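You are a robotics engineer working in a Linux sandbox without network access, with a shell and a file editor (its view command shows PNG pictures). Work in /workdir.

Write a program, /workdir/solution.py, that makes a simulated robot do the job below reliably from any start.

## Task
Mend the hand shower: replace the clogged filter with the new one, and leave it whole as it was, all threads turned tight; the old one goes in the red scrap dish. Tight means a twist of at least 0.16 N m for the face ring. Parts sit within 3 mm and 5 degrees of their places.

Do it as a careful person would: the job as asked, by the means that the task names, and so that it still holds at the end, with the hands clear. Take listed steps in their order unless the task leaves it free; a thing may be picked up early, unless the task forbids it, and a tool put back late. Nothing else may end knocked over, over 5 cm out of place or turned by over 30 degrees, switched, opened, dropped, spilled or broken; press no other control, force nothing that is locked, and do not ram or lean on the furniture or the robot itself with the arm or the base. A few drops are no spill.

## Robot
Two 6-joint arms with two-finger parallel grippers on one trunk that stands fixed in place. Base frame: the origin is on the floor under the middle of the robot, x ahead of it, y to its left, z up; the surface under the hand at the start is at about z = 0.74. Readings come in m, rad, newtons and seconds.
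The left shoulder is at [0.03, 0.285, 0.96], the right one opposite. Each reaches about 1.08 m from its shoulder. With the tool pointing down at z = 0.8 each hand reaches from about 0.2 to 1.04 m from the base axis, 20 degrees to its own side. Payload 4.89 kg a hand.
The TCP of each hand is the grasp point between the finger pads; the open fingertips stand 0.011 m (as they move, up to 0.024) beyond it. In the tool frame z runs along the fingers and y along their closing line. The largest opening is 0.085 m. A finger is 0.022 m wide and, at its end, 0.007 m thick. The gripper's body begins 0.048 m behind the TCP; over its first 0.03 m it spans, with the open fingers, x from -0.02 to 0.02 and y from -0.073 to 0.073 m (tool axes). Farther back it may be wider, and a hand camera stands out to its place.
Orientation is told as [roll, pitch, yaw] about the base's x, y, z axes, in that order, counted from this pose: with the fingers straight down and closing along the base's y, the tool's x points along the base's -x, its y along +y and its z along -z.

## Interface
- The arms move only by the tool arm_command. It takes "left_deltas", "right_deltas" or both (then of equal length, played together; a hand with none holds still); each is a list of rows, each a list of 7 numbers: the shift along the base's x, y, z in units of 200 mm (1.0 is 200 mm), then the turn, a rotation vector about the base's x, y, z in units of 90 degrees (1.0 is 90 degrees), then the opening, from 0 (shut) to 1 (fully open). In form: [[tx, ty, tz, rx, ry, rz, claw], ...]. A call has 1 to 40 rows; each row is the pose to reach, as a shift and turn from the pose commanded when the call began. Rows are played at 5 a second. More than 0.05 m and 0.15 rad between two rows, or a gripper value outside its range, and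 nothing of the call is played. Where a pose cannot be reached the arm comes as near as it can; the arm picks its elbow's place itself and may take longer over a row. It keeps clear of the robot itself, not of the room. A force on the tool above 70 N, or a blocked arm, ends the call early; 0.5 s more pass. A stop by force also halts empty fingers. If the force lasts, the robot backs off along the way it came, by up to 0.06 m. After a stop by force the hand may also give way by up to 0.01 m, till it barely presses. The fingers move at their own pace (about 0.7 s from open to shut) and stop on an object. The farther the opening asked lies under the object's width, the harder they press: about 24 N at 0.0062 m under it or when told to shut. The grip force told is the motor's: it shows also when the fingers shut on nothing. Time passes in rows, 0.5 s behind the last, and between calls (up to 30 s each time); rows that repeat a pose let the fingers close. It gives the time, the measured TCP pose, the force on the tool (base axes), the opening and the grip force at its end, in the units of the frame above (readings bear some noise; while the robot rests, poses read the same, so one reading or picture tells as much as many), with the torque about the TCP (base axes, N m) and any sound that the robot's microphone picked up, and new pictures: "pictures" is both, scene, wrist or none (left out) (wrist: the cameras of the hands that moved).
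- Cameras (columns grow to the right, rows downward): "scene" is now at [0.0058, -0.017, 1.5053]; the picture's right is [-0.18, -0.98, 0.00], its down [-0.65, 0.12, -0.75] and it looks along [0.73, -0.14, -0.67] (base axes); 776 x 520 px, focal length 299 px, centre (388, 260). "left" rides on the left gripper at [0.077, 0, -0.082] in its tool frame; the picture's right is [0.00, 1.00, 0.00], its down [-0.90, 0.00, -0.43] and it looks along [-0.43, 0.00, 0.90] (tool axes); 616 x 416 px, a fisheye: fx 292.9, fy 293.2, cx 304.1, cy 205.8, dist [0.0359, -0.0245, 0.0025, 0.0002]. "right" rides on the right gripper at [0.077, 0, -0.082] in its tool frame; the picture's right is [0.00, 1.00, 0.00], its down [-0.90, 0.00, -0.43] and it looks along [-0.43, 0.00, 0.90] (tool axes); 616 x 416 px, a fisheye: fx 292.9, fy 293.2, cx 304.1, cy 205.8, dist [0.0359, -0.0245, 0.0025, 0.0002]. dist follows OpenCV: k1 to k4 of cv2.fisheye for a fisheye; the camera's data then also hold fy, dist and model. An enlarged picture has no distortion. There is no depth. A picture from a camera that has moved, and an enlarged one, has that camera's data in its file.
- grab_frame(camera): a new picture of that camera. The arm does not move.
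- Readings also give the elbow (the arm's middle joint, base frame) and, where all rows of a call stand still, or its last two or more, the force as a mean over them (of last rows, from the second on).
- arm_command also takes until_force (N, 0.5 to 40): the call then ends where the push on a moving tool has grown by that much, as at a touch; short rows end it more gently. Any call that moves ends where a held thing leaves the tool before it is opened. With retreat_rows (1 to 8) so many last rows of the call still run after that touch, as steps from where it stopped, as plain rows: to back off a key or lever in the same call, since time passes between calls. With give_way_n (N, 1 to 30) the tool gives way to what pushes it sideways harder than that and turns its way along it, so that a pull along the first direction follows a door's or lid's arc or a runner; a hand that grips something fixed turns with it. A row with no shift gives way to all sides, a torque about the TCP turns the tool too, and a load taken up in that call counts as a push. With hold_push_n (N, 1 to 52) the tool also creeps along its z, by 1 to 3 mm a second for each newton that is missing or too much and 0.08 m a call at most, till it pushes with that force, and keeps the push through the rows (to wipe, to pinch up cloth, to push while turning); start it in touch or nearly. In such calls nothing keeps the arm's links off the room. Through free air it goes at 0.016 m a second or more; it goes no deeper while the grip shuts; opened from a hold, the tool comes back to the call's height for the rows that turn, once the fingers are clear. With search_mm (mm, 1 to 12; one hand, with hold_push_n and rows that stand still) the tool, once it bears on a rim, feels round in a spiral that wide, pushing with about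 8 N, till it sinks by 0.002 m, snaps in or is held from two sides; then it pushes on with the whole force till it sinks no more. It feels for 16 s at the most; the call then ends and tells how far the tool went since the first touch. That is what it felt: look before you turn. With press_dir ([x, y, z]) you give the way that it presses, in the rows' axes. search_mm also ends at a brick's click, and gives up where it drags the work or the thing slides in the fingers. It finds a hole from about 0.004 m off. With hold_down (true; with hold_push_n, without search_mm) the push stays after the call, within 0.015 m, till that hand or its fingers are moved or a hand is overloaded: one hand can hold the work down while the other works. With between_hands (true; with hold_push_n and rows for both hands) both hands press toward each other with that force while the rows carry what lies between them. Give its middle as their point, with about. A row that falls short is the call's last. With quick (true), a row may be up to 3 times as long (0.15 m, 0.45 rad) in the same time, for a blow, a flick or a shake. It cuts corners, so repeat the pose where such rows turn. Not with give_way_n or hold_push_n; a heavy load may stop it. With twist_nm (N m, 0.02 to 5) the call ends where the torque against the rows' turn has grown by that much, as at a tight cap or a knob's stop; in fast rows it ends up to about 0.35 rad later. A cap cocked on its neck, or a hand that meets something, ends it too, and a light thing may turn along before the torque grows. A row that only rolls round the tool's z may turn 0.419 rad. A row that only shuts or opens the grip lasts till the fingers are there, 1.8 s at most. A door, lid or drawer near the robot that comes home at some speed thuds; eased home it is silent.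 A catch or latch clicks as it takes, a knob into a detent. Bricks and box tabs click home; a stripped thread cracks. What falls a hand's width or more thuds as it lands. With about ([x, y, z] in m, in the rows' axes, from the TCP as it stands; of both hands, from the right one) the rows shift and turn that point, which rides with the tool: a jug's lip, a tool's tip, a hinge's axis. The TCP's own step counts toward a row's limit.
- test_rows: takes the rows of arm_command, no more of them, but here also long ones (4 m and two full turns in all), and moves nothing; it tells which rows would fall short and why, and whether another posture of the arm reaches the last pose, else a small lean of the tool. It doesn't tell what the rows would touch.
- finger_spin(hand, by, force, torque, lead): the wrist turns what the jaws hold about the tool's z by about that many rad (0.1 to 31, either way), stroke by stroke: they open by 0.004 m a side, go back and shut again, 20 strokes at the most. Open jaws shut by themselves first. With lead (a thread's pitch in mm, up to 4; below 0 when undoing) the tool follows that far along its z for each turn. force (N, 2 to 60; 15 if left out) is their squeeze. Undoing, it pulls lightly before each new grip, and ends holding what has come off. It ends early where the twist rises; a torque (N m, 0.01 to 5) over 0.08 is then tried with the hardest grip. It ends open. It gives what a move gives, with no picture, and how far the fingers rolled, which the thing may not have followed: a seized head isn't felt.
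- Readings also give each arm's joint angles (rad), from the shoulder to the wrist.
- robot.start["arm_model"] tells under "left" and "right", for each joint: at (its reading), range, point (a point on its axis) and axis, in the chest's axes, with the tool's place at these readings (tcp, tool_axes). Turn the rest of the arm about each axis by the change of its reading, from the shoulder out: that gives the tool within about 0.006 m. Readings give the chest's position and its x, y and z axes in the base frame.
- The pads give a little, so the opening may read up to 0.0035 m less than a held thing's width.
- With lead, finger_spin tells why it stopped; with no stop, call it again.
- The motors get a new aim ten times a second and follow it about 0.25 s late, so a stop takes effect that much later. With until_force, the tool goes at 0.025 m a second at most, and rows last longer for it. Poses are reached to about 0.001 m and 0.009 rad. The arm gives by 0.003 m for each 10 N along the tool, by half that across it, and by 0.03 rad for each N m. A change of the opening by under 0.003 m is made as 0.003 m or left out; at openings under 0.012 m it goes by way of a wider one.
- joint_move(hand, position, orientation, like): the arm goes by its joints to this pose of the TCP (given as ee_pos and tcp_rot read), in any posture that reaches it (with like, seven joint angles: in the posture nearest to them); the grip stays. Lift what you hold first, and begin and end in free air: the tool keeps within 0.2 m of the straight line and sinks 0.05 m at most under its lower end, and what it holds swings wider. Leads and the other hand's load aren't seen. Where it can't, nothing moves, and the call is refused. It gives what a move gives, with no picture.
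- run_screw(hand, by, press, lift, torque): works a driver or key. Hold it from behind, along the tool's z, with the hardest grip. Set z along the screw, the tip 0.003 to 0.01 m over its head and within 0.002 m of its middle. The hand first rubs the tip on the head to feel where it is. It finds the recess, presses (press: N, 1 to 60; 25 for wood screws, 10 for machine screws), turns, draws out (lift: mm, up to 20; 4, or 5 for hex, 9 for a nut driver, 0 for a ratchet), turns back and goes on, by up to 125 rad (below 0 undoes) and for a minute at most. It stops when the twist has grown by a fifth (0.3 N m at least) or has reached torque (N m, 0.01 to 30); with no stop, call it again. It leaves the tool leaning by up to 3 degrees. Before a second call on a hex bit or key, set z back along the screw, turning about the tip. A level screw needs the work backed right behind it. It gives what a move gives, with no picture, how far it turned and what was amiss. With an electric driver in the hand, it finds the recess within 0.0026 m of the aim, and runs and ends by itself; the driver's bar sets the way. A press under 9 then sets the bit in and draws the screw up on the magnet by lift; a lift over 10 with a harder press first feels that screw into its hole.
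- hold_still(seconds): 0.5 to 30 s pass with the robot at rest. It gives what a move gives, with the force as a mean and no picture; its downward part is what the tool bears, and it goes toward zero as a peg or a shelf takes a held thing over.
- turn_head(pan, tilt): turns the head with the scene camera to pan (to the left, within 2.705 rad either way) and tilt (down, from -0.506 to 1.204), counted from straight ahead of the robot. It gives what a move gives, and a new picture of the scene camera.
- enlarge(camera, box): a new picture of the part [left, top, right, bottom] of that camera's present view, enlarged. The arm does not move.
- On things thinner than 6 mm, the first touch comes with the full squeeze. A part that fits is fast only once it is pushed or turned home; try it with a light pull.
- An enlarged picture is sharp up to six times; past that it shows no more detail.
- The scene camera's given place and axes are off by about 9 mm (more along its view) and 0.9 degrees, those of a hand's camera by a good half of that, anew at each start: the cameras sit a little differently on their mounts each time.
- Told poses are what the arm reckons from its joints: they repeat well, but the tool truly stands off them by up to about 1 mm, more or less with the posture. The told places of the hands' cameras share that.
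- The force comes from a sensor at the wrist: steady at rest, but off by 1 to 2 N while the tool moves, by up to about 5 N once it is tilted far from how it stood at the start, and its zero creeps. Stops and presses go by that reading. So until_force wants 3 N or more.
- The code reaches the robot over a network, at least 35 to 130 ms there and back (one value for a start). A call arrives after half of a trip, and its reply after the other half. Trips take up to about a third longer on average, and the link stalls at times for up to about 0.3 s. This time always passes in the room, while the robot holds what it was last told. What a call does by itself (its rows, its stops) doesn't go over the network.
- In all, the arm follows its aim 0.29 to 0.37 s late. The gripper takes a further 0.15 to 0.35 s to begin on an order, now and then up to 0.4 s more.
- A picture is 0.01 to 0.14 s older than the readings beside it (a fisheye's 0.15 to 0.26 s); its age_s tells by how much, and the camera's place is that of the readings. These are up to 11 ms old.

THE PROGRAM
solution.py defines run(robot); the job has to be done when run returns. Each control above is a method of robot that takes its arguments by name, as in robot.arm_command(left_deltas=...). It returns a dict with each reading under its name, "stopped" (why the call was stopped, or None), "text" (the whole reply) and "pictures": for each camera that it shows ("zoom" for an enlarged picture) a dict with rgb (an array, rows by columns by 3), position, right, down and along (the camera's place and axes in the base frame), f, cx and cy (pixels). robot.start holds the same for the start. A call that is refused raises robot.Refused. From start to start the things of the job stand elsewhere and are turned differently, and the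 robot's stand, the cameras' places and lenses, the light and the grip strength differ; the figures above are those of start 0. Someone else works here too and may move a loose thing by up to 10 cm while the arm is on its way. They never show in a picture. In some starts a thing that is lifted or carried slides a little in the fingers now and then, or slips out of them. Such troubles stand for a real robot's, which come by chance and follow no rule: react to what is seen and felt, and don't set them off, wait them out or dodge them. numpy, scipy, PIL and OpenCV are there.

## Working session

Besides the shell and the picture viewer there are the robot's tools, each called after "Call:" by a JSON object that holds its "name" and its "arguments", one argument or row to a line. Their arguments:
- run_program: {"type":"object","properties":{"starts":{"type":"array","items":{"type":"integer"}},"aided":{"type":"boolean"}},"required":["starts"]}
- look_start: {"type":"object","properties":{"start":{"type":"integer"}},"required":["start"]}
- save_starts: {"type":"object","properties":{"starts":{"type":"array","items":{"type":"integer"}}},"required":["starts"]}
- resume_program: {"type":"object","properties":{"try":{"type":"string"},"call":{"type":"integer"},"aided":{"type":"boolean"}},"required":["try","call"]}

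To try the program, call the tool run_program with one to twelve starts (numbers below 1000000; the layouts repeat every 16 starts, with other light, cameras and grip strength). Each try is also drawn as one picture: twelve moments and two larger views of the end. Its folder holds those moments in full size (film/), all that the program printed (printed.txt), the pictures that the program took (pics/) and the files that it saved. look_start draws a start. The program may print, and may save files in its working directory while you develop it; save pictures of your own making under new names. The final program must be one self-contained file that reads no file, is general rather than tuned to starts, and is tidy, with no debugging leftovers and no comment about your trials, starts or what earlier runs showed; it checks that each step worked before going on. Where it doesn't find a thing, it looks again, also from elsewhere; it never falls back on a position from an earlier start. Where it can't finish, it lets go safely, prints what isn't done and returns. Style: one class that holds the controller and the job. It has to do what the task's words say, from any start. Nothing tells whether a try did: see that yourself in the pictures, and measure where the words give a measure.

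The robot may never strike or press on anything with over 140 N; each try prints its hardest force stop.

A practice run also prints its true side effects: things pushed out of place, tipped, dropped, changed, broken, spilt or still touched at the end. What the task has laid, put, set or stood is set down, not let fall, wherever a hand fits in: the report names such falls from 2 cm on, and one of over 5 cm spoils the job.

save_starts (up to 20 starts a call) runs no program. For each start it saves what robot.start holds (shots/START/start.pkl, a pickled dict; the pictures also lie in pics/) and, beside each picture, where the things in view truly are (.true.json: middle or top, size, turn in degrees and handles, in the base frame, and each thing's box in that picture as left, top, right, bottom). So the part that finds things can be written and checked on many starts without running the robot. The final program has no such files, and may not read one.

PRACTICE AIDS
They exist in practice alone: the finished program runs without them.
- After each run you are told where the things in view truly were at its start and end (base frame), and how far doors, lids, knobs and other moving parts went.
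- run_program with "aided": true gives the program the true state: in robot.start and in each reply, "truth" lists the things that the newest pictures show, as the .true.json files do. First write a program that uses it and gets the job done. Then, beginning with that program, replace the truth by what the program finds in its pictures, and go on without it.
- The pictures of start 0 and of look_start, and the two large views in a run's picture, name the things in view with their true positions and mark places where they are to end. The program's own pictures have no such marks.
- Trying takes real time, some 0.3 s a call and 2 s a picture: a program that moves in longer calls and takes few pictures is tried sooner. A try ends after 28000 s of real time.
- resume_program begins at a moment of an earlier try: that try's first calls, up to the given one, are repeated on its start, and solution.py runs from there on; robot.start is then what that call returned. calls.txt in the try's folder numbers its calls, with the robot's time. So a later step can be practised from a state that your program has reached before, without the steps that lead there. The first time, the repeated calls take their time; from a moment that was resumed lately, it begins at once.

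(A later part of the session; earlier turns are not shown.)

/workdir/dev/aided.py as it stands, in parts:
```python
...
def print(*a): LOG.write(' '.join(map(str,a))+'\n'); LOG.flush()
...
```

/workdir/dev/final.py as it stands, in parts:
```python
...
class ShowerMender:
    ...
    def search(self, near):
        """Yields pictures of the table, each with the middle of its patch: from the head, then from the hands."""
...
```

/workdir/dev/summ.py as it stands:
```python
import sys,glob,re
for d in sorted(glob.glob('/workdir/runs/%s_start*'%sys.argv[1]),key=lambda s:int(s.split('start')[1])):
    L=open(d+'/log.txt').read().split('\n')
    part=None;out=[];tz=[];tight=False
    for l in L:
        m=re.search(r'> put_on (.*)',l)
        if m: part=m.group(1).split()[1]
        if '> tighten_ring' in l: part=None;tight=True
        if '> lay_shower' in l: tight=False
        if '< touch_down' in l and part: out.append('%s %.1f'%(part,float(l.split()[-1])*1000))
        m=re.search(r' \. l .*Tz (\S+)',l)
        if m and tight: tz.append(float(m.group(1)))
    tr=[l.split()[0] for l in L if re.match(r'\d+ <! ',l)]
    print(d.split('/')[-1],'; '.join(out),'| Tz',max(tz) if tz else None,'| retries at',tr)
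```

View /workdir/runs/026_start43/film.png

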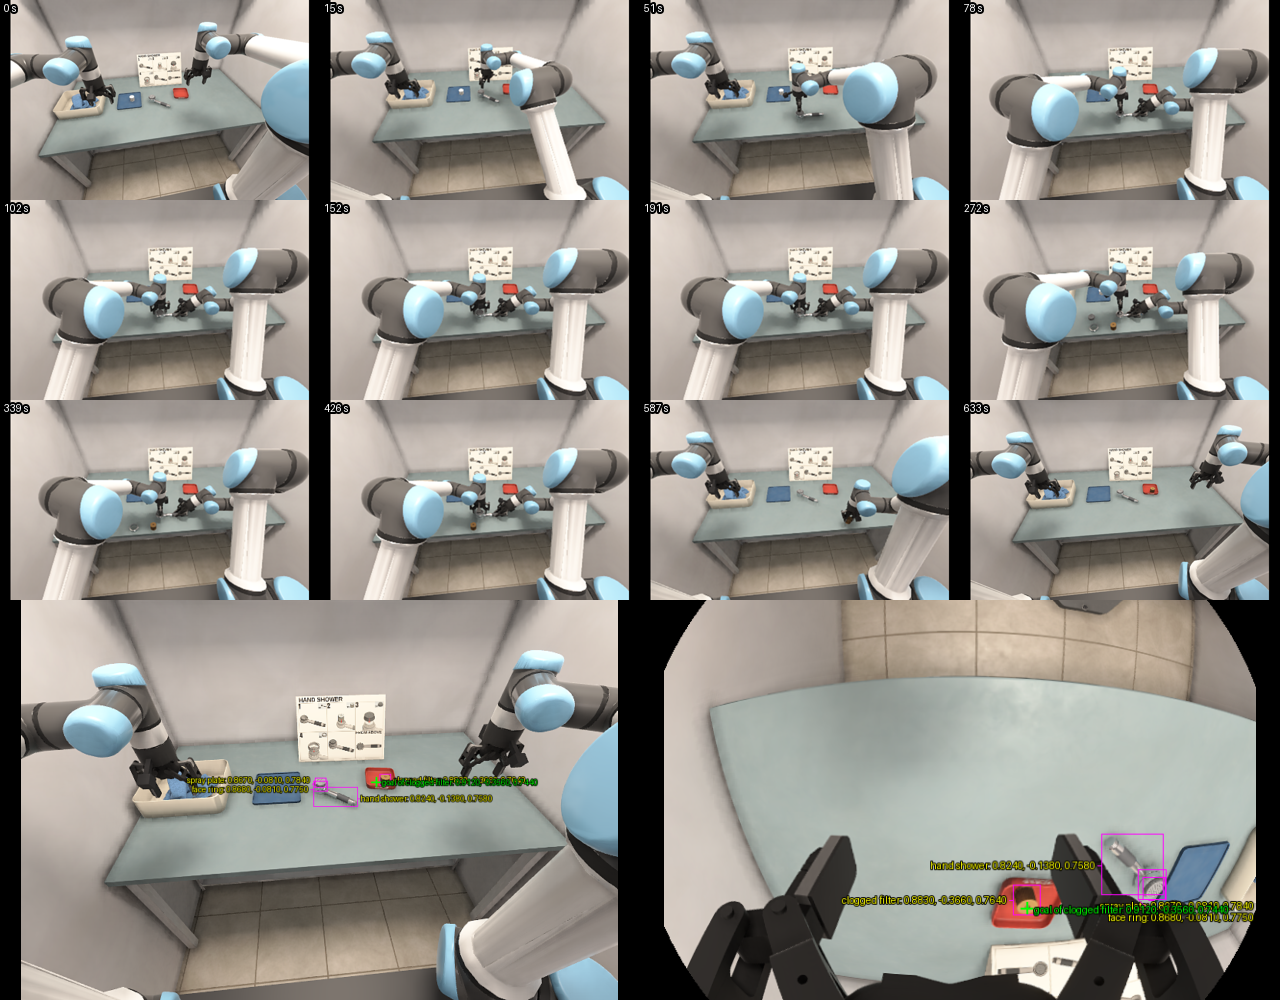

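Call:
{"name": "run_program", "arguments": {
  "starts": [55,56,57,58,59,60,61,62,63,64,65,66]
}}

```text
start 55: the program ran to its end; ended at 616 s after 365 calls; force stops 0; side effects: none; picture: runs/027_start55/film.png
truly, at the start (base frame, m): hand shower middle [0.773, -0.144, 0.758], turned -50.0 degrees; new filter middle [0.847, 0.092, 0.765], turned 60.0 degrees; spray plate middle [0.727, -0.089, 0.784], turned -50.0 degrees; face ring middle [0.727, -0.089, 0.775], turned -50.0 degrees; red scrap dish top [0.86, -0.355, 0.744], turned -110.0 degrees; spares tray middle [0.857, 0.121, 0.745], turned -117.0 degrees
truly, at the end (base frame, m): hand shower middle [0.775, -0.147, 0.758], turned -50.0 degrees; spray plate middle [0.729, -0.091, 0.784], turned -52.0 degrees; face ring middle [0.729, -0.091, 0.775], turned -51.0 degrees; clogged filter middle [0.844, -0.359, 0.764], turned -130.0 degrees; red scrap dish top [0.86, -0.355, 0.744], turned -110.0 degrees; blue pyjama top middle [0.843, 0.479, 0.776], its own corners (two of the hem, then the upper outer ends) [[0.764, 0.475, 0.745], [0.836, 0.483, 0.745], [0.892, 0.381, 0.745], [0.788, 0.556, 0.745]], the middle of its top edge [0.927, 0.456, 0.749], 20% lying open; wash tub middle [0.84, 0.47, 0.785], turned -90.0 degrees
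Trying again: the handle slipped out of the fingers.
Trying again: the face ring is not between the fingers.
Done: the new filter is in, the ring is tight and the clogged filter is in the scrap dish.

start 56: the program ran to its end; ended at 614 s after 362 calls; force stops 0; side effects: none; picture: runs/027_start56/film.png
truly, at the start (base frame, m): hand shower middle [0.764, -0.183, 0.758], turned -96.0 degrees; new filter middle [0.808, 0.093, 0.765], turned -174.0 degrees; spray plate middle [0.772, -0.111, 0.784], turned -96.0 degrees; face ring middle [0.772, -0.111, 0.775], turned -96.0 degrees; red scrap dish top [0.85, -0.41, 0.744], turned -107.0 degrees; spares tray middle [0.841, 0.069, 0.745], turned -97.0 degrees; red scrap dish middle [0.85, -0.41, 0.752], turned -107.0 degrees
truly, at the end (base frame, m): hand shower middle [0.768, -0.185, 0.758], turned -96.0 degrees; new filter middle [0.776, -0.114, 0.768], turned 112.0 degrees; spray plate middle [0.776, -0.113, 0.784], turned -82.0 degrees; face ring middle [0.776, -0.113, 0.775], turned -96.0 degrees; clogged filter middle [0.837, -0.412, 0.764], turned -130.0 degrees; red scrap dish top [0.85, -0.41, 0.744], turned -107.0 degrees; blue pyjama top middle [0.843, 0.479, 0.776], its own corners (two of the hem, then the upper outer ends) [[0.764, 0.475, 0.745], [0.836, 0.483, 0.745], [0.892, 0.381, 0.745], [0.788, 0.556, 0.745]], the middle of its top edge [0.927, 0.456, 0.749], 20% lying open; wash tub middle [0.84, 0.47, 0.785], turned -90.0 degrees; red scrap dish middle [0.85, -0.41, 0.752], turned -107.0 degrees
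Trying again: the handle slipped out of the fingers.
Done: the new filter is in, the ring is tight and the clogged filter is in the scrap dish.

start 57: the program ran to its end; ended at 625 s after 360 calls; force stops 0; side effects: none; picture: runs/027_start57/film.png
truly, at the start (base frame, m): hand shower middle [0.762, -0.188, 0.758], turned -41.0 degrees; new filter middle [0.865, 0.121, 0.765], turned -18.0 degrees; spray plate middle [0.708, -0.141, 0.784], turned -41.0 degrees; face ring middle [0.708, -0.141, 0.775], turned -41.0 degrees; red scrap dish top [0.88, -0.414, 0.744], turned -86.0 degrees; spares tray middle [0.86, 0.082, 0.745], turned -91.0 degrees
truly, at the end (base frame, m): hand shower middle [0.766, -0.185, 0.758], turned -41.0 degrees; new filter middle [0.712, -0.136, 0.768], turned -37.0 degrees; spray plate middle [0.712, -0.136, 0.784], turned -30.0 degrees; face ring middle [0.712, -0.137, 0.775], turned -44.0 degrees; clogged filter middle [0.863, -0.412, 0.764], turned -124.0 degrees; red scrap dish top [0.88, -0.414, 0.744], turned -86.0 degrees; blue pyjama top middle [0.843, 0.479, 0.776], its own corners (two of the hem, then the upper outer ends) [[0.764, 0.475, 0.745], [0.836, 0.483, 0.745], [0.892, 0.381, 0.745], [0.788, 0.556, 0.745]], the middle of its top edge [0.927, 0.456, 0.749], 20% lying open; wash tub middle [0.84, 0.47, 0.785], turned -90.0 degrees
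Done: the new filter is in, the ring is tight and the clogged filter is in the scrap dish.

start 58: the program ran to its end; ended at 647 s after 365 calls; force stops 0; side effects: none; picture: runs/027_start58/film.png
truly, at the start (base frame, m): hand shower middle [0.819, -0.184, 0.758], turned -115.0 degrees; new filter middle [0.899, 0.095, 0.765], turned -175.0 degrees; spray plate middle [0.85, -0.119, 0.784], turned -115.0 degrees; face ring middle [0.85, -0.119, 0.775], turned -115.0 degrees; red scrap dish top [0.908, -0.426, 0.744], turned -94.0 degrees; red scrap dish middle [0.908, -0.426, 0.752], turned -94.0 degrees; spares tray middle [0.865, 0.072, 0.745], turned -88.0 degrees
truly, at the end (base frame, m): hand shower middle [0.822, -0.184, 0.758], turned -115.0 degrees; new filter middle [0.854, -0.119, 0.768], turned 90.0 degrees; spray plate middle [0.853, -0.119, 0.784], turned -121.0 degrees; face ring middle [0.853, -0.119, 0.775], turned -119.0 degrees; clogged filter middle [0.879, -0.425, 0.764], turned -131.0 degrees; red scrap dish top [0.908, -0.426, 0.744], turned -94.0 degrees; blue pyjama top middle [0.843, 0.479, 0.776], its own corners (two of the hem, then the upper outer ends) [[0.764, 0.475, 0.745], [0.836, 0.483, 0.745], [0.892, 0.381, 0.745], [0.788, 0.556, 0.745]], the middle of its top edge [0.927, 0.456, 0.749], 20% lying open; wash tub middle [0.84, 0.47, 0.785], turned -90.0 degrees
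Trying again: the spray plate is not between the fingers.
Done: the new filter is in, the ring is tight and the clogged filter is in the scrap dish.

start 59: the program ran to its end; ended at 669 s after 381 calls; force stops 0; side effects: none; picture: runs/027_start59/film.png
truly, at the start (base frame, m): hand shower middle [0.82, -0.146, 0.758], turned -128.0 degrees; new filter middle [0.898, 0.079, 0.765], turned 177.0 degrees; spray plate middle [0.864, -0.089, 0.784], turned -128.0 degrees; face ring middle [0.864, -0.089, 0.775], turned -128.0 degrees; red scrap dish top [0.912, -0.356, 0.744], turned -98.0 degrees; spares tray middle [0.901, 0.103, 0.745], turned -91.0 degrees
truly, at the end (base frame, m): hand shower middle [0.815, -0.145, 0.758], turned -128.0 degrees; new filter middle [0.86, -0.089, 0.768], turned 70.0 degrees; spray plate middle [0.86, -0.088, 0.784], turned -124.0 degrees; face ring middle [0.86, -0.089, 0.775], turned 39.0 degrees; clogged filter middle [0.898, -0.357, 0.764], turned -126.0 degrees; red scrap dish top [0.912, -0.356, 0.744], turned -98.0 degrees
Done: the new filter is in, the ring is tight and the clogged filter is in the scrap dish.

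start 60: the program ran to its end; ended at 635 s after 357 calls; force stops 0; side effects: none; picture: runs/027_start60/film.png
truly, at the start (base frame, m): hand shower middle [0.808, -0.159, 0.758], turned -89.0 degrees; new filter middle [0.789, 0.104, 0.765], turned 31.0 degrees; spray plate middle [0.807, -0.087, 0.784], turned -89.0 degrees; face ring middle [0.807, -0.087, 0.775], turned -89.0 degrees; red scrap dish top [0.856, -0.358, 0.744], turned -94.0 degrees; spares tray middle [0.841, 0.105, 0.745], turned -91.0 degrees; red scrap dish middle [0.856, -0.358, 0.752], turned -94.0 degrees
truly, at the end (base frame, m): hand shower middle [0.809, -0.156, 0.758], turned -89.0 degrees; new filter middle [0.809, -0.084, 0.768], turned 33.0 degrees; spray plate middle [0.809, -0.083, 0.784], turned -91.0 degrees; face ring middle [0.808, -0.084, 0.775], turned -87.0 degrees; clogged filter middle [0.843, -0.361, 0.764], turned -120.0 degrees; red scrap dish top [0.856, -0.358, 0.744], turned -94.0 degrees; blue pyjama top middle [0.843, 0.479, 0.776], its own corners (two of the hem, then the upper outer ends) [[0.764, 0.475, 0.745], [0.836, 0.483, 0.745], [0.892, 0.381, 0.745], [0.788, 0.556, 0.745]], the middle of its top edge [0.927, 0.456, 0.749], 20% lying open; wash tub middle [0.84, 0.47, 0.785], turned -90.0 degrees
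Done: the new filter is in, the ring is tight and the clogged filter is in the scrap dish.

start 61: the program ran to its end; ended at 616 s after 355 calls; force stops 0; side effects: none; picture: runs/027_start61/film.png
truly, at the start (base frame, m): hand shower middle [0.775, -0.176, 0.758], turned -65.0 degrees; new filter middle [0.87, 0.105, 0.765], turned -177.0 degrees; spray plate middle [0.744, -0.111, 0.784], turned -65.0 degrees; face ring middle [0.744, -0.111, 0.775], turned -65.0 degrees; red scrap dish top [0.923, -0.43, 0.744], turned -91.0 degrees; spares tray middle [0.848, 0.111, 0.745], turned -87.0 degrees; wash tub middle [0.84, 0.47, 0.785], turned -90.0 degrees; blue pyjama top middle [0.843, 0.479, 0.776], its own corners (two of the hem, then the upper outer ends) [[0.764, 0.475, 0.745], [0.836, 0.483, 0.745], [0.892, 0.381, 0.745], [0.788, 0.556, 0.745]], the middle of its top edge [0.927, 0.456, 0.749], 20% lying open
truly, at the end (base frame, m): hand shower middle [0.768, -0.179, 0.758], turned -65.0 degrees; new filter middle [0.738, -0.114, 0.768], turned 144.0 degrees; spray plate middle [0.738, -0.115, 0.784], turned -98.0 degrees; face ring middle [0.738, -0.114, 0.775], turned -67.0 degrees; clogged filter middle [0.895, -0.423, 0.764], turned -131.0 degrees; red scrap dish top [0.923, -0.43, 0.744], turned -91.0 degrees; blue pyjama top middle [0.843, 0.479, 0.776], its own corners (two of the hem, then the upper outer ends) [[0.764, 0.475, 0.745], [0.836, 0.483, 0.745], [0.892, 0.381, 0.745], [0.788, 0.556, 0.745]], the middle of its top edge [0.927, 0.456, 0.749], 20% lying open; wash tub middle [0.84, 0.47, 0.785], turned -90.0 degrees
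Done: the new filter is in, the ring is tight and the clogged filter is in the scrap dish.

start 62: the program ran to its end; ended at 647 s after 351 calls; force stops 0; side effects: none; picture: runs/027_start62/film.png
truly, at the start (base frame, m): hand shower middle [0.877, -0.18, 0.758], turned -71.0 degrees; new filter middle [0.776, 0.121, 0.765], turned -83.0 degrees; spray plate middle [0.854, -0.112, 0.784], turned -71.0 degrees; face ring middle [0.854, -0.112, 0.775], turned -71.0 degrees; red scrap dish top [0.889, -0.385, 0.744], turned -72.0 degrees; spares tray middle [0.846, 0.128, 0.745], turned -103.0 degrees; blue pyjama top middle [0.843, 0.479, 0.776], its own corners (two of the hem, then the upper outer ends) [[0.764, 0.475, 0.745], [0.836, 0.483, 0.745], [0.892, 0.381, 0.745], [0.788, 0.556, 0.745]], the middle of its top edge [0.927, 0.456, 0.749], 20% lying open; wash tub middle [0.84, 0.47, 0.785], turned -90.0 degrees
truly, at the end (base frame, m): hand shower middle [0.877, -0.179, 0.758], turned -70.0 degrees; new filter middle [0.854, -0.111, 0.768], turned -65.0 degrees; spray plate middle [0.854, -0.111, 0.784], turned -72.0 degrees; face ring middle [0.853, -0.111, 0.775], turned -72.0 degrees; clogged filter middle [0.87, -0.399, 0.764], turned -128.0 degrees; red scrap dish top [0.889, -0.385, 0.744], turned -72.0 degrees; blue pyjama top middle [0.843, 0.479, 0.776], its own corners (two of the hem, then the upper outer ends) [[0.764, 0.475, 0.745], [0.836, 0.483, 0.745], [0.892, 0.381, 0.745], [0.788, 0.556, 0.745]], the middle of its top edge [0.927, 0.456, 0.749], 20% lying open; wash tub middle [0.84, 0.47, 0.785], turned -90.0 degrees
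Done: the new filter is in, the ring is tight and the clogged filter is in the scrap dish.

start 63: the program ran to its end; ended at 621 s after 354 calls; force stops 0; side effects: none; picture: runs/027_start63/film.png
truly, at the start (base frame, m): hand shower middle [0.895, -0.212, 0.758], turned -89.0 degrees; new filter middle [0.843, 0.111, 0.765], turned 19.0 degrees; spray plate middle [0.893, -0.14, 0.784], turned -89.0 degrees; face ring middle [0.893, -0.14, 0.775], turned -89.0 degrees; red scrap dish top [0.848, -0.443, 0.744], turned -115.0 degrees; red scrap dish middle [0.848, -0.443, 0.752], turned -115.0 degrees; spares tray middle [0.855, 0.095, 0.745], turned -90.0 degrees
truly, at the end (base frame, m): hand shower middle [0.896, -0.209, 0.758], turned -89.0 degrees; new filter middle [0.895, -0.137, 0.768], turned -50.0 degrees; spray plate middle [0.895, -0.137, 0.784], turned -95.0 degrees; face ring middle [0.895, -0.137, 0.775], turned -88.0 degrees; clogged filter middle [0.834, -0.441, 0.764], turned -132.0 degrees; red scrap dish top [0.848, -0.443, 0.744], turned -115.0 degrees; red scrap dish middle [0.848, -0.443, 0.752], turned -115.0 degrees; blue pyjama top middle [0.843, 0.479, 0.776], its own corners (two of the hem, then the upper outer ends) [[0.764, 0.475, 0.745], [0.836, 0.483, 0.745], [0.892, 0.381, 0.745], [0.788, 0.556, 0.745]], the middle of its top edge [0.927, 0.456, 0.749], 20% lying open; wash tub middle [0.84, 0.47, 0.785], turned -90.0 degrees
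Done: the new filter is in, the ring is tight and the clogged filter is in the scrap dish.

start 64: the program ran to its end; ended at 625 s after 347 calls; force stops 0; side effects: none; picture: runs/027_start64/film.png
truly, at the start (base frame, m): hand shower middle [0.795, -0.127, 0.758], turned -48.0 degrees; new filter middle [0.878, 0.06, 0.765], turned 132.0 degrees; spray plate middle [0.746, -0.074, 0.784], turned -48.0 degrees; face ring middle [0.746, -0.074, 0.775], turned -48.0 degrees; red scrap dish top [0.881, -0.427, 0.744], turned -81.0 degrees; spares tray middle [0.842, 0.127, 0.745], turned -89.0 degrees
truly, at the end (base frame, m): hand shower middle [0.792, -0.124, 0.758], turned -47.0 degrees; new filter middle [0.743, -0.071, 0.768], turned 108.0 degrees; spray plate middle [0.743, -0.071, 0.784], turned -46.0 degrees; face ring middle [0.743, -0.071, 0.775], turned -48.0 degrees; clogged filter middle [0.856, -0.428, 0.764], turned -131.0 degrees; red scrap dish top [0.881, -0.427, 0.744], turned -81.0 degrees; blue pyjama top middle [0.843, 0.479, 0.776], its own corners (two of the hem, then the upper outer ends) [[0.764, 0.475, 0.745], [0.836, 0.483, 0.745], [0.892, 0.381, 0.745], [0.788, 0.556, 0.745]], the middle of its top edge [0.927, 0.456, 0.749], 20% lying open; wash tub middle [0.84, 0.47, 0.785], turned -90.0 degrees
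Done: the new filter is in, the ring is tight and the clogged filter is in the scrap dish.

start 65: the program ran to its end; ended at 598 s after 353 calls; force stops 0; side effects: none; picture: runs/027_start65/film.png
truly, at the start (base frame, m): hand shower middle [0.9, -0.205, 0.758], turned -101.0 degrees; new filter middle [0.867, 0.064, 0.765], turned 23.0 degrees; spray plate middle [0.914, -0.135, 0.784], turned -101.0 degrees; face ring middle [0.914, -0.135, 0.775], turned -101.0 degrees; red scrap dish top [0.923, -0.407, 0.744], turned -84.0 degrees; spares tray middle [0.855, 0.095, 0.745], turned -90.0 degrees; red scrap dish middle [0.923, -0.407, 0.752], turned -84.0 degrees
truly, at the end (base frame, m): hand shower middle [0.898, -0.208, 0.758], turned -100.0 degrees; new filter middle [0.911, -0.137, 0.768], turned -52.0 degrees; spray plate middle [0.911, -0.137, 0.785], turned -100.0 degrees; face ring middle [0.91, -0.137, 0.775], turned -97.0 degrees; clogged filter middle [0.908, -0.408, 0.764], turned -132.0 degrees; red scrap dish top [0.923, -0.407, 0.744], turned -84.0 degrees; blue pyjama top middle [0.843, 0.479, 0.776], its own corners (two of the hem, then the upper outer ends) [[0.764, 0.475, 0.745], [0.836, 0.483, 0.745], [0.892, 0.381, 0.745], [0.788, 0.556, 0.745]], the middle of its top edge [0.927, 0.456, 0.749], 20% lying open; wash tub middle [0.84, 0.47, 0.785], turned -90.0 degrees
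Done: the new filter is in, the ring is tight and the clogged filter is in the scrap dish.

start 66: the program ran to its end; ended at 636 s after 355 calls; force stops 0; side effects: none; picture: runs/027_start66/film.png
truly, at the start (base frame, m): hand shower middle [0.839, -0.174, 0.758], turned -117.0 degrees; new filter middle [0.828, 0.116, 0.765], turned -18.0 degrees; spray plate middle [0.871, -0.11, 0.784], turned -117.0 degrees; face ring middle [0.871, -0.11, 0.775], turned -117.0 degrees; red scrap dish top [0.907, -0.404, 0.744], turned -84.0 degrees
truly, at the end (base frame, m): hand shower middle [0.843, -0.168, 0.758], turned -115.0 degrees; new filter middle [0.874, -0.104, 0.768], turned -112.0 degrees; spray plate middle [0.874, -0.103, 0.784], turned -115.0 degrees; face ring middle [0.874, -0.103, 0.775], turned -117.0 degrees; clogged filter middle [0.89, -0.407, 0.764], turned -130.0 degrees; red scrap dish top [0.907, -0.404, 0.744], turned -84.0 degrees; blue pyjama top middle [0.843, 0.479, 0.776], its own corners (two of the hem, then the upper outer ends) [[0.764, 0.475, 0.745], [0.836, 0.483, 0.745], [0.892, 0.381, 0.745], [0.788, 0.556, 0.745]], the middle of its top edge [0.927, 0.456, 0.749], 20% lying open; wash tub middle [0.84, 0.47, 0.785], turned -90.0 degrees
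Done: the new filter is in, the ring is tight and the clogged filter is in the scrap dish.
```

```bash
cd /workdir && python dev/summ.py 027; awk '/> put_on face ring/{p=1} /> lay_shower/{p=0} p' runs/027_start59/log.txt | cut -c1-190
```

```text
027_start55 filter 20.1; plate 0.4; ring -0.2 | Tz 0.57 | retries at ['20', '226']
027_start56 filter 0.5; plate 0.6; ring -0.1 | Tz 0.4 | retries at ['313']
027_start57 filter 0.5; plate 0.9; ring 0.2 | Tz 0.42 | retries at []
027_start58 filter 0.3; plate 0.9; ring 0.6 | Tz 0.56 | retries at ['204']
027_start59 filter -0.6; filter -0.9; plate -0.0; ring -0.3 | Tz 0.38 | retries at []
027_start60 filter 19.7; plate -0.2; ring 4.3 | Tz 0.35 | retries at []
027_start61 filter -0.2; plate 0.4; ring 5.4 | Tz 0.48 | retries at []
027_start62 filter 19.4; plate -0.2; ring -0.5 | Tz 0.59 | retries at []
027_start63 filter -0.3; plate 0.1; ring -0.1 | Tz 0.37 | retries at []
027_start64 filter -0.4; plate 0.4; ring 0.3 | Tz 0.67 | retries at []
027_start65 filter 0.3; plate 0.5; ring 0.5 | Tz 0.46 | retries at []
027_start66 filter -0.5; plate 0.5; ring 0.3 | Tz 0.75 | retries at []
239 > put_on face ring
239  > hold_shower (0.1250,0.8000)
239  > pick left face ring
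239   > approach left face ring
240    . l 404.3 [631.0, -45.4, 859.5] [-0.007, 0.0, -1.565] F [-0.8, -0.3, -0.8] Tz -0.02 g 0.062 
241    . l 406.9 [544.8, 124.5, 859.9] [-0.007, 0.0, -1.565] F [-0.5, -0.5, 0.2] Tz 0.0 g 0.0792 
242    pic enlarge left
242    = find_part face ring [ 0.5448  0.1255  0.7562 -0.0019  0.0006]
242   < approach [0.5448 0.1259 0.757  0.     0.    ]
243   . l 408.8 [544.6, 125.4, 790.7] [-0.007, 0.0, -1.565] F [-0.3, -0.1, -0.4] Tz 0.0 g 0.0792 
244   . l 411.1 [544.5, 125.3, 761.7] [-0.007, 0.002, -1.565] F [-0.8, -0.5, -0.3] Tz 0.01 g 0.0792 
245   pic enlarge left
245   = find_part face ring [0.5449 0.1258 0.7564 0.0013 0.0029]
246   . l 412.6 [544.5, 126.5, 761.9] [0.002, 0.0, -1.574] F [-0.3, -0.3, -0.2] Tz -0.02 g 0.0792 
247   . l 415.0 [544.5, 126.5, 762.1] [0.002, 0.0, -1.574] F [-0.4, -0.2, 0.0] Tz -0.01 g 0.0581 
247  > carry left [ 0.6317 -0.0456]
248   . l 419.0 [544.3, 126.6, 828.4] [0.002, 0.0, -1.574] F [-0.3, -0.4, -0.9] Tz -0.01 g 0.0581 
248   > measure_held left
249    pic enlarge left
249    = find_part face ring [ 0.5452  0.1258  0.8226 -0.0003  0.0008]
249   < measure_held True
249   in_tool [-0.8442  0.8867  5.7709] [ 0.0003  0.0028 -1.    ]
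250   . l 421.9 [631.5, -45.1, 828.0] [0.002, 0.0, -1.574] F [-0.3, -0.2, -0.4] Tz 0.0 g 0.0581 
250  > line_up left [ 0.6317 -0.0456]
250   > measure_held left
251    pic enlarge left
251    = find_part face ring [ 0.6322 -0.0459  0.8226  0.      0.0015]
251   < measure_held True
251   in_tool [-0.8144  0.6554  5.4072] [-0.      0.0035 -1.    ]
252   . l 423.2 [630.4, -44.9, 828.0] [0.002, 0.0, -1.574] F [-0.4, -0.4, -0.4] Tz 0.0 g 0.0581 
253   . l 424.6 [631.6, -44.0, 829.2] [0.002, 0.0, -1.574] F [-0.7, 0.1, -0.2] Tz -0.01 g 0.0581 
253  < line_up True
253  > touch_down left 0.0333
254   . l 426.8 [631.7, -44.1, 803.7] [0.002, 0.0, -1.574] F [-0.4, -0.1, -0.2] Tz -0.03 g 0.0581 
255   . l 428.9 [631.7, -44.2, 795.6] [0.0, 0.0, -1.574] F [0.1, -0.4, 0.4] Tz -0.01 g 0.0577 stopped in row 8 (left hand): the force on the tool changed by as much
255  < touch_down -0.0003
256  . l 430.7 [631.8, -44.2, 795.6] [0.0, 0.0, -1.574] F [0.1, -0.6, 0.7] Tz -0.01 g 0.0577 stopped in row 6 (left hand): the force on the tool changed by as much
257  . l 432.0 [631.7, -44.2, 795.6] [0.0, 0.0, -1.574] F [-0.3, -0.2, 0.1] Tz -0.01 g 0.0749 
258  . l 433.8 [632.3, -45.1, 838.0] [0.0, 0.0, -1.574] F [-0.4, -0.1, -0.6] Tz -0.03 g 0.0749 
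259  pic enlarge left
259  = find_part face ring [ 0.6322 -0.0459  0.7903  0.0014  0.005 ]
259 > tighten_ring
259  > hold_shower (0.1250,0.8000)
259  > ring_height
260   . l 435.3 [632.2, -45.1, 837.9] [0.0, 0.0, -1.574] F [-0.6, 0.0, -0.7] Tz -0.03 g 0.0749 
261   pic enlarge left
261   = find_part face ring [ 0.6322 -0.0459  0.7903  0.0013  0.0055]
261  < ring_height 0.7903
262  . l 437.1 [632.3, -45.1, 837.9] [0.0, 0.0, -1.569] F [-0.5, -0.1, -0.6] Tz -0.02 g 0.0722 
263  . l 440.1 [632.4, -45.2, 838.0] [0.002, 0.0, -0.152] F [-0.3, -0.1, -0.5] Tz -0.02 g 0.0722 
264  . l 442.8 [632.5, -44.9, 795.3] [0.002, 0.0, -0.152] F [-0.7, -0.5, -0.4] Tz 0.01 g 0.0722 
265  . l 444.2 [631.3, -46.0, 795.1] [0.002, 0.0, -0.152] F [-0.6, -0.4, -0.2] Tz 0.02 g 0.0722 
266  . l 445.9 [631.3, -46.2, 795.3] [0.0, 0.0, -0.157] F [-0.3, -0.5, 0.1] Tz 0.02 g 0.0589 
267  . l 452.5 [631.8, -46.0, 794.2] [0.0, 0.0, -3.054] F [0.2, -0.2, 2.9] Tz 0.04 g 0.0589 
268  . l 453.9 [631.8, -46.2, 793.5] [0.0, 0.0, -3.054] F [-0.4, -0.5, 0.2] Tz 0.02 g 0.0718 
269  . l 458.8 [631.8, -46.2, 793.5] [0.002, 0.0, -0.159] F [-0.4, -0.3, -0.4] Tz 0.02 g 0.0718 
270  . l 460.0 [632.0, -46.1, 794.2] [0.002, 0.0, -0.159] F [-0.6, -0.3, -0.2] Tz 0.01 g 0.0718 
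271  . l 461.4 [631.3, -45.5, 794.3] [-0.004, -0.002, -0.152] F [-0.7, 0.0, -0.4] Tz 0.0 g 0.0718 
272  . l 463.8 [631.3, -45.9, 794.6] [-0.007, -0.002, -0.154] F [-0.5, -1.2, -0.3] Tz 0.01 g 0.0577 
273  . l 470.4 [631.6, -45.8, 793.4] [-0.005, -0.001, -3.049] F [0.1, -3.3, 2.3] Tz 0.04 g 0.0577 
274  . l 471.7 [631.5, -45.5, 792.2] [-0.005, -0.002, -3.051] F [-0.4, -0.2, -0.5] Tz 0.0 g 0.0722 
275  . l 476.7 [631.9, -45.6, 792.3] [-0.003, -0.002, -0.152] F [-0.5, -0.4, -0.3] Tz 0.01 g 0.0722 
276  . l 477.9 [631.3, -45.6, 792.9] [-0.004, -0.002, -0.154] F [-0.5, -0.5, 0.0] Tz 0.0 g 0.0722 
277  . l 479.2 [631.3, -45.5, 792.9] [-0.004, -0.002, -0.154] F [-0.3, -0.4, -0.1] Tz 0.0 g 0.0722 
278  . l 481.5 [631.5, -45.5, 793.5] [-0.004, -0.002, -0.155] F [-1.5, -3.1, -0.3] Tz -0.02 g 0.0589 
279  . l 489.6 [632.1, -45.9, 792.4] [-0.002, -0.002, -3.051] F [-0.1, -1.0, 2.2] Tz 0.02 g 0.0589 
280  . l 491.2 [632.1, -45.1, 791.5] [-0.002, -0.002, -3.051] F [-0.4, -0.1, 0.2] Tz 0.0 g 0.0718 
281  . l 496.2 [631.8, -45.2, 791.7] [0.002, -0.002, -0.154] F [-0.7, -0.2, -0.2] Tz -0.02 g 0.0718 
282  . l 497.3 [631.8, -45.2, 792.5] [0.0, -0.002, -0.155] F [-0.5, -0.5, -0.3] Tz -0.03 g 0.0718 
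283  . l 498.7 [631.7, -45.6, 791.8] [0.0, -0.002, -0.155] F [-0.8, 0.0, -0.5] Tz -0.02 g 0.0718 
284  . l 500.9 [631.5, -45.9, 792.0] [-0.002, 0.003, -0.156] F [-0.5, -0.9, 0.0] Tz 0.0 g 0.0585 
285  . l 507.9 [631.7, -46.2, 791.0] [-0.002, 0.005, -3.049] F [-1.0, 0.2, 2.5] Tz 0.0 g 0.0585 
286  . l 509.2 [631.8, -46.2, 789.9] [-0.002, 0.005, -3.049] F [-0.5, -0.3, -0.1] Tz 0.0 g 0.0714 
287  . l 514.2 [631.8, -45.5, 789.7] [0.0, 0.005, -0.152] F [-0.4, -0.4, -0.1] Tz 0.01 g 0.0714 
288  . l 515.4 [632.0, -45.7, 791.0] [0.0, 0.005, -0.154] F [-0.5, -0.3, -0.3] Tz 0.0 g 0.0714 
289  . l 516.7 [631.5, -45.7, 791.1] [0.002, -0.003, -0.153] F [-0.3, -0.3, 0.1] Tz 0.01 g 0.0714 
290  . l 519.2 [631.5, -46.1, 791.3] [-0.002, -0.004, -0.154] F [-0.2, -0.5, 0.2] Tz 0.0 g 0.0585 
291  . l 525.7 [631.3, -45.9, 790.0] [0.0, -0.003, -3.053] F [0.3, -0.5, 3.3] Tz 0.04 g 0.0585 
292  . l 526.9 [631.3, -46.3, 789.0] [0.0, -0.003, -3.055] F [-0.2, -0.6, -0.2] Tz -0.02 g 0.0714 
293  . l 531.9 [631.2, -46.2, 789.3] [0.002, -0.006, -0.157] F [-0.8, -0.1, -0.3] Tz -0.01 g 0.0714 
294  . l 533.0 [631.2, -46.1, 789.3] [0.002, -0.006, -0.157] F [-0.8, -0.1, -0.2] Tz 0.0 g 0.0714 
295  . l 534.4 [631.4, -44.7, 790.1] [0.0, 0.004, -0.157] F [-0.7, -0.2, -0.2] Tz 0.0 g 0.0714 
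296  . l 536.8 [631.3, -45.2, 790.6] [-0.004, 0.003, -0.154] F [-0.5, -3.3, -0.6] Tz 0.02 g 0.0589 
297  . l 543.4 [631.9, -45.8, 789.9] [-0.002, 0.003, -3.051] F [-0.2, -3.3, 2.3] Tz 0.03 g 0.0589 
298  . l 545.1 [632.0, -45.9, 789.9] [-0.002, 0.003, -3.051] F [-0.1, -0.3, -0.3] Tz 0.01 g 0.0718 
299  . l 550.1 [632.0, -44.8, 788.6] [0.0, 0.003, -0.152] F [-0.6, 0.0, -0.2] Tz 0.01 g 0.0718 
300  . l 551.3 [631.9, -45.0, 789.5] [0.0, 0.003, -0.153] F [-0.8, -0.2, -0.2] Tz -0.01 g 0.0718 
301  . l 552.6 [631.8, -45.9, 788.5] [0.0, 0.003, -0.153] F [-0.2, -0.3, -0.3] Tz 0.0 g 0.0718 
302  . l 555.1 [631.8, -46.1, 788.7] [-0.002, 0.005, -0.153] F [-0.3, -0.1, 0.0] Tz 0.0 g 0.0581 
303  . l 558.3 [631.7, -46.2, 788.2] [-0.001, 0.003, -1.304] F [-0.9, 0.0, 0.5] Tz -0.17 g 0.0581 stopped in row 14 (left hand): the torque grew by the amount asked; th
304  . l 559.6 [631.9, -46.2, 788.2] [-0.002, 0.004, -1.327] F [-0.1, -0.5, -0.3] Tz 0.17 g 0.0581 
305  . l 561.0 [632.0, -46.2, 788.2] [-0.002, 0.003, -1.342] F [-0.4, -0.3, -0.4] Tz 0.19 g 0.0581 
306  . l 562.4 [632.1, -46.2, 788.2] [-0.002, 0.003, -1.363] F [-0.2, 0.1, -0.4] Tz 0.2 g 0.0581 
307  . l 563.7 [632.1, -46.2, 788.2] [-0.002, 0.004, -1.379] F [-0.3, -0.2, -0.1] Tz 0.21 g 0.0581 
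308  . l 565.1 [632.2, -46.2, 788.2] [-0.002, 0.004, -1.398] F [-0.2, -0.2, -0.3] Tz 0.22 g 0.0581 
309  . l 566.5 [632.3, -46.2, 788.2] [-0.002, 0.003, -1.412] F [-0.2, -0.3, -0.3] Tz 0.23 g 0.0581 
310  . l 567.9 [632.3, -46.2, 788.2] [-0.001, 0.004, -1.431] F [-0.2, -0.3, -0.5] Tz 0.25 g 0.0581 
311  . l 569.2 [632.4, -46.1, 788.4] [-0.002, 0.003, -1.45] F [0.0, -0.3, -0.4] Tz 0.24 g 0.0581 
312  . l 570.6 [632.2, -46.1, 788.4] [-0.002, 0.004, -1.469] F [0.3, -0.4, -0.3] Tz 0.24 g 0.0581 
313  . l 572.0 [632.3, -46.1, 788.3] [-0.002, 0.003, -1.487] F [0.3, -0.7, -0.1] Tz 0.28 g 0.0581 
314  . l 573.3 [632.4, -46.1, 788.3] [-0.002, 0.003, -1.504] F [-0.2, -0.3, -0.2] Tz 0.28 g 0.0581 
315  . l 574.7 [632.1, -46.1, 788.3] [-0.001, 0.004, -1.524] F [0.2, -0.4, -0.5] Tz 0.28 g 0.0581 
316  . l 576.0 [632.3, -46.1, 788.3] [-0.001, 0.004, -1.541] F [0.4, -0.8, -0.2] Tz 0.3 g 0.0581 
317  . l 577.4 [632.4, -46.1, 788.3] [-0.002, 0.003, -1.559] F [0.0, -0.6, -0.2] Tz 0.3 g 0.0581 
318  . l 578.8 [632.5, -46.1, 788.3] [-0.002, 0.004, -1.576] F [0.1, 0.0, -0.2] Tz 0.29 g 0.0581 
319  . l 580.2 [632.2, -46.1, 788.3] [-0.002, 0.003, -1.593] F [0.6, -0.6, 0.1] Tz 0.29 g 0.0581 
320  . l 581.6 [632.3, -46.1, 788.3] [-0.002, 0.003, -1.613] F [0.1, -0.5, 0.1] Tz 0.3 g 0.0581 
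321  . l 582.9 [632.5, -46.1, 788.3] [-0.002, 0.004, -1.628] F [0.4, -0.4, 0.2] Tz 0.38 g 0.0581 
322  . l 584.3 [631.4, -46.3, 788.4] [-0.002, 0.003, -1.637] F [-0.4, -0.3, -0.1] Tz -0.02 g 0.0749 
323  . l 585.5 [631.4, -45.9, 837.9] [0.0, 0.003, -1.636] F [-0.8, 0.2, -0.4] Tz -0.02 g 0.0749 
323  > ring_height
324   . l 586.8 [631.6, -45.4, 837.9] [0.0, 0.003, -1.557] F [-0.6, -0.2, -0.1] Tz -0.02 g 0.0749 
325   pic enlarge left
325   = find_part face ring [ 0.6324 -0.0459  0.7825  0.0026  0.0119]
325  < ring_height 0.7825
325  > measure_head
326   . l 588.4 [631.7, -45.4, 837.9] [0.0, 0.003, -1.557] F [-0.6, -0.3, -0.4] Tz -0.02 g 0.0749 
327   pic enlarge left
327   = find_part spray plate [ 0.6328 -0.0461  0.7917 -0.0013 -0.0026]
```

```bash
cd /workdir && cat > dev/thread.py <<'E'
import sys,glob,re
for d in sorted(sum([glob.glob('/workdir/runs/%s_start*'%a) for a in sys.argv[1:]],[]),key=lambda s:int(s.split('start')[1])):
    L=open(d+'/log.txt').read().split('\n')
    phase=None; tot={'u':0,'t':0}; last=None; hs=[]; tz=[]; stop=None; u=[]
    for l in L:
        if '> unscrew_ring' in l: phase='u'
        if '> take_off' in l or '> lay_shower' in l: phase=None
        if '> tighten_ring' in l: phase='t'
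        if '< ring_height' in l: hs.append(l.split()[-1][2:])
        m=re.search(r' \. l \S+ \[.*?\] \[(\S+), (\S+), (\S+)\] F .* Tz (\S+) g (\S+)',l)
        if m:
            yaw,t,g=float(m.group(3)),float(m.group(4)),float(m.group(5))
            if phase and last and 0.055<g<0.061 and 0.055<last[1]<0.061:
                tot[phase]+=yaw-last[0]
                if phase=='t' and stop is not None: tz.append(t)
                if phase=='t' and 'torque grew' in l and stop is None: stop=tot['t']
            last=(yaw,g)
    print(d.split('/')[-1],'undo %.2f do %.2f (stiff at %.2f)'%(tot['u'],tot['t'],stop or 0),hs,len(tz),tz[-7:])
E
python dev/thread.py 026 027
```

```text
026_start43 undo 20.26 do -18.91 (stiff at -18.50) ['7833', '7911', '7831'] 18 [0.25, 0.31, 0.2, 0.26, 0.28, 0.2, 0.42]
026_start44 undo 20.29 do -18.83 (stiff at -18.51) ['7831', '7908', '7833'] 18 [0.25, 0.24, 0.24, 0.31, 0.27, 0.2, 0.5]
026_start45 undo 20.27 do -18.87 (stiff at -18.54) ['7830', '7906', '7834'] 17 [0.25, 0.27, 0.25, 0.25, 0.3, 0.3, 0.57]
026_start46 undo 20.27 do -18.82 (stiff at -18.45) ['7825', '7900', '7825'] 18 [0.3, 0.32, 0.31, 0.3, 0.31, 0.3, 0.56]
026_start47 undo 20.26 do -18.85 (stiff at -18.53) ['7835', '7911', '7835'] 18 [0.27, 0.24, 0.28, 0.18, 0.3, 0.19, 0.53]
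026_start48 undo 20.26 do -18.87 (stiff at -18.55) ['7826', '7902', '7827'] 17 [0.27, 0.28, 0.29, 0.29, 0.24, 0.28, 0.47]
026_start49 undo 20.27 do -18.85 (stiff at -18.54) ['7836', '7910', '7835'] 17 [0.27, 0.28, 0.3, 0.26, 0.27, 0.26, 0.37]
026_start50 undo 20.26 do -18.89 (stiff at -18.59) ['7830', '7907', '7827'] 17 [0.32, 0.29, 0.33, 0.27, 0.28, 0.34, 0.47]
026_start51 undo 20.26 do -18.85 (stiff at -18.56) ['7836', '7911', '7837'] 15 [0.29, 0.23, 0.27, 0.26, 0.28, 0.29, 0.49]
026_start52 undo 20.26 do -18.84 (stiff at -18.52) ['7826', '7902', '7831'] 15 [0.25, 0.26, 0.3, 0.29, 0.27, 0.29, 0.36]
026_start53 undo 20.26 do -18.88 (stiff at -18.57) ['7829', '7904', '7826'] 17 [0.3, 0.32, 0.3, 0.27, 0.3, 0.31, 0.39]
026_start54 undo 20.27 do -18.83 (stiff at -18.53) ['7832', '7906', '7831'] 16 [0.25, 0.31, 0.27, 0.3, 0.23, 0.3, 0.59]
027_start55 undo 20.26 do -18.91 (stiff at -18.58) ['7832', '7905', '7841'] 18 [0.28, 0.24, 0.3, 0.24, 0.31, 0.31, 0.57]
027_start56 undo 20.27 do -18.83 (stiff at -18.50) ['7835', '7908', '7831'] 16 [0.3, 0.27, 0.28, 0.29, 0.25, 0.29, 0.4]
027_start57 undo 20.25 do -18.91 (stiff at -18.50) ['7829', '7907', '7837'] 20 [0.3, 0.28, 0.31, 0.28, 0.3, 0.27, 0.42]
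027_start58 undo 20.26 do -18.89 (stiff at -18.55) ['7836', '7913', '7839'] 16 [0.25, 0.24, 0.22, 0.28, 0.27, 0.28, 0.56]
027_start59 undo 23.14 do -18.85 (stiff at -18.53) ['7823', '7903', '7825'] 18 [0.28, 0.3, 0.3, 0.29, 0.29, 0.3, 0.38]
027_start60 undo 20.28 do -18.87 (stiff at -18.49) ['7830', '7901', '7827'] 18 [0.29, 0.31, 0.27, 0.23, 0.29, 0.29, 0.35]
027_start61 undo 20.28 do -18.82 (stiff at -18.50) ['7830', '7904', '7829'] 18 [0.28, 0.3, 0.29, 0.29, 0.29, 0.29, 0.48]
027_start62 undo 20.24 do -18.85 (stiff at -18.54) ['7825', '7902', '7826'] 17 [0.31, 0.22, 0.32, 0.31, 0.32, 0.31, 0.59]
027_start63 undo 20.26 do -18.93 (stiff at -18.55) ['7828', '7906', '7828'] 18 [0.29, 0.22, 0.26, 0.3, 0.31, 0.23, 0.37]
027_start64 undo 20.26 do -18.86 (stiff at -18.52) ['7827', '7903', '7828'] 17 [0.3, 0.27, 0.26, 0.28, 0.28, 0.34, 0.67]
027_start65 undo 20.26 do -18.86 (stiff at -18.52) ['7831', '7911', '7830'] 15 [0.27, 0.23, 0.28, 0.27, 0.22, 0.29, 0.46]
027_start66 undo 20.26 do -18.88 (stiff at -18.60) ['7828', '7905', '7827'] 16 [0.28, 0.29, 0.29, 0.28, 0.29, 0.26, 0.75]
```

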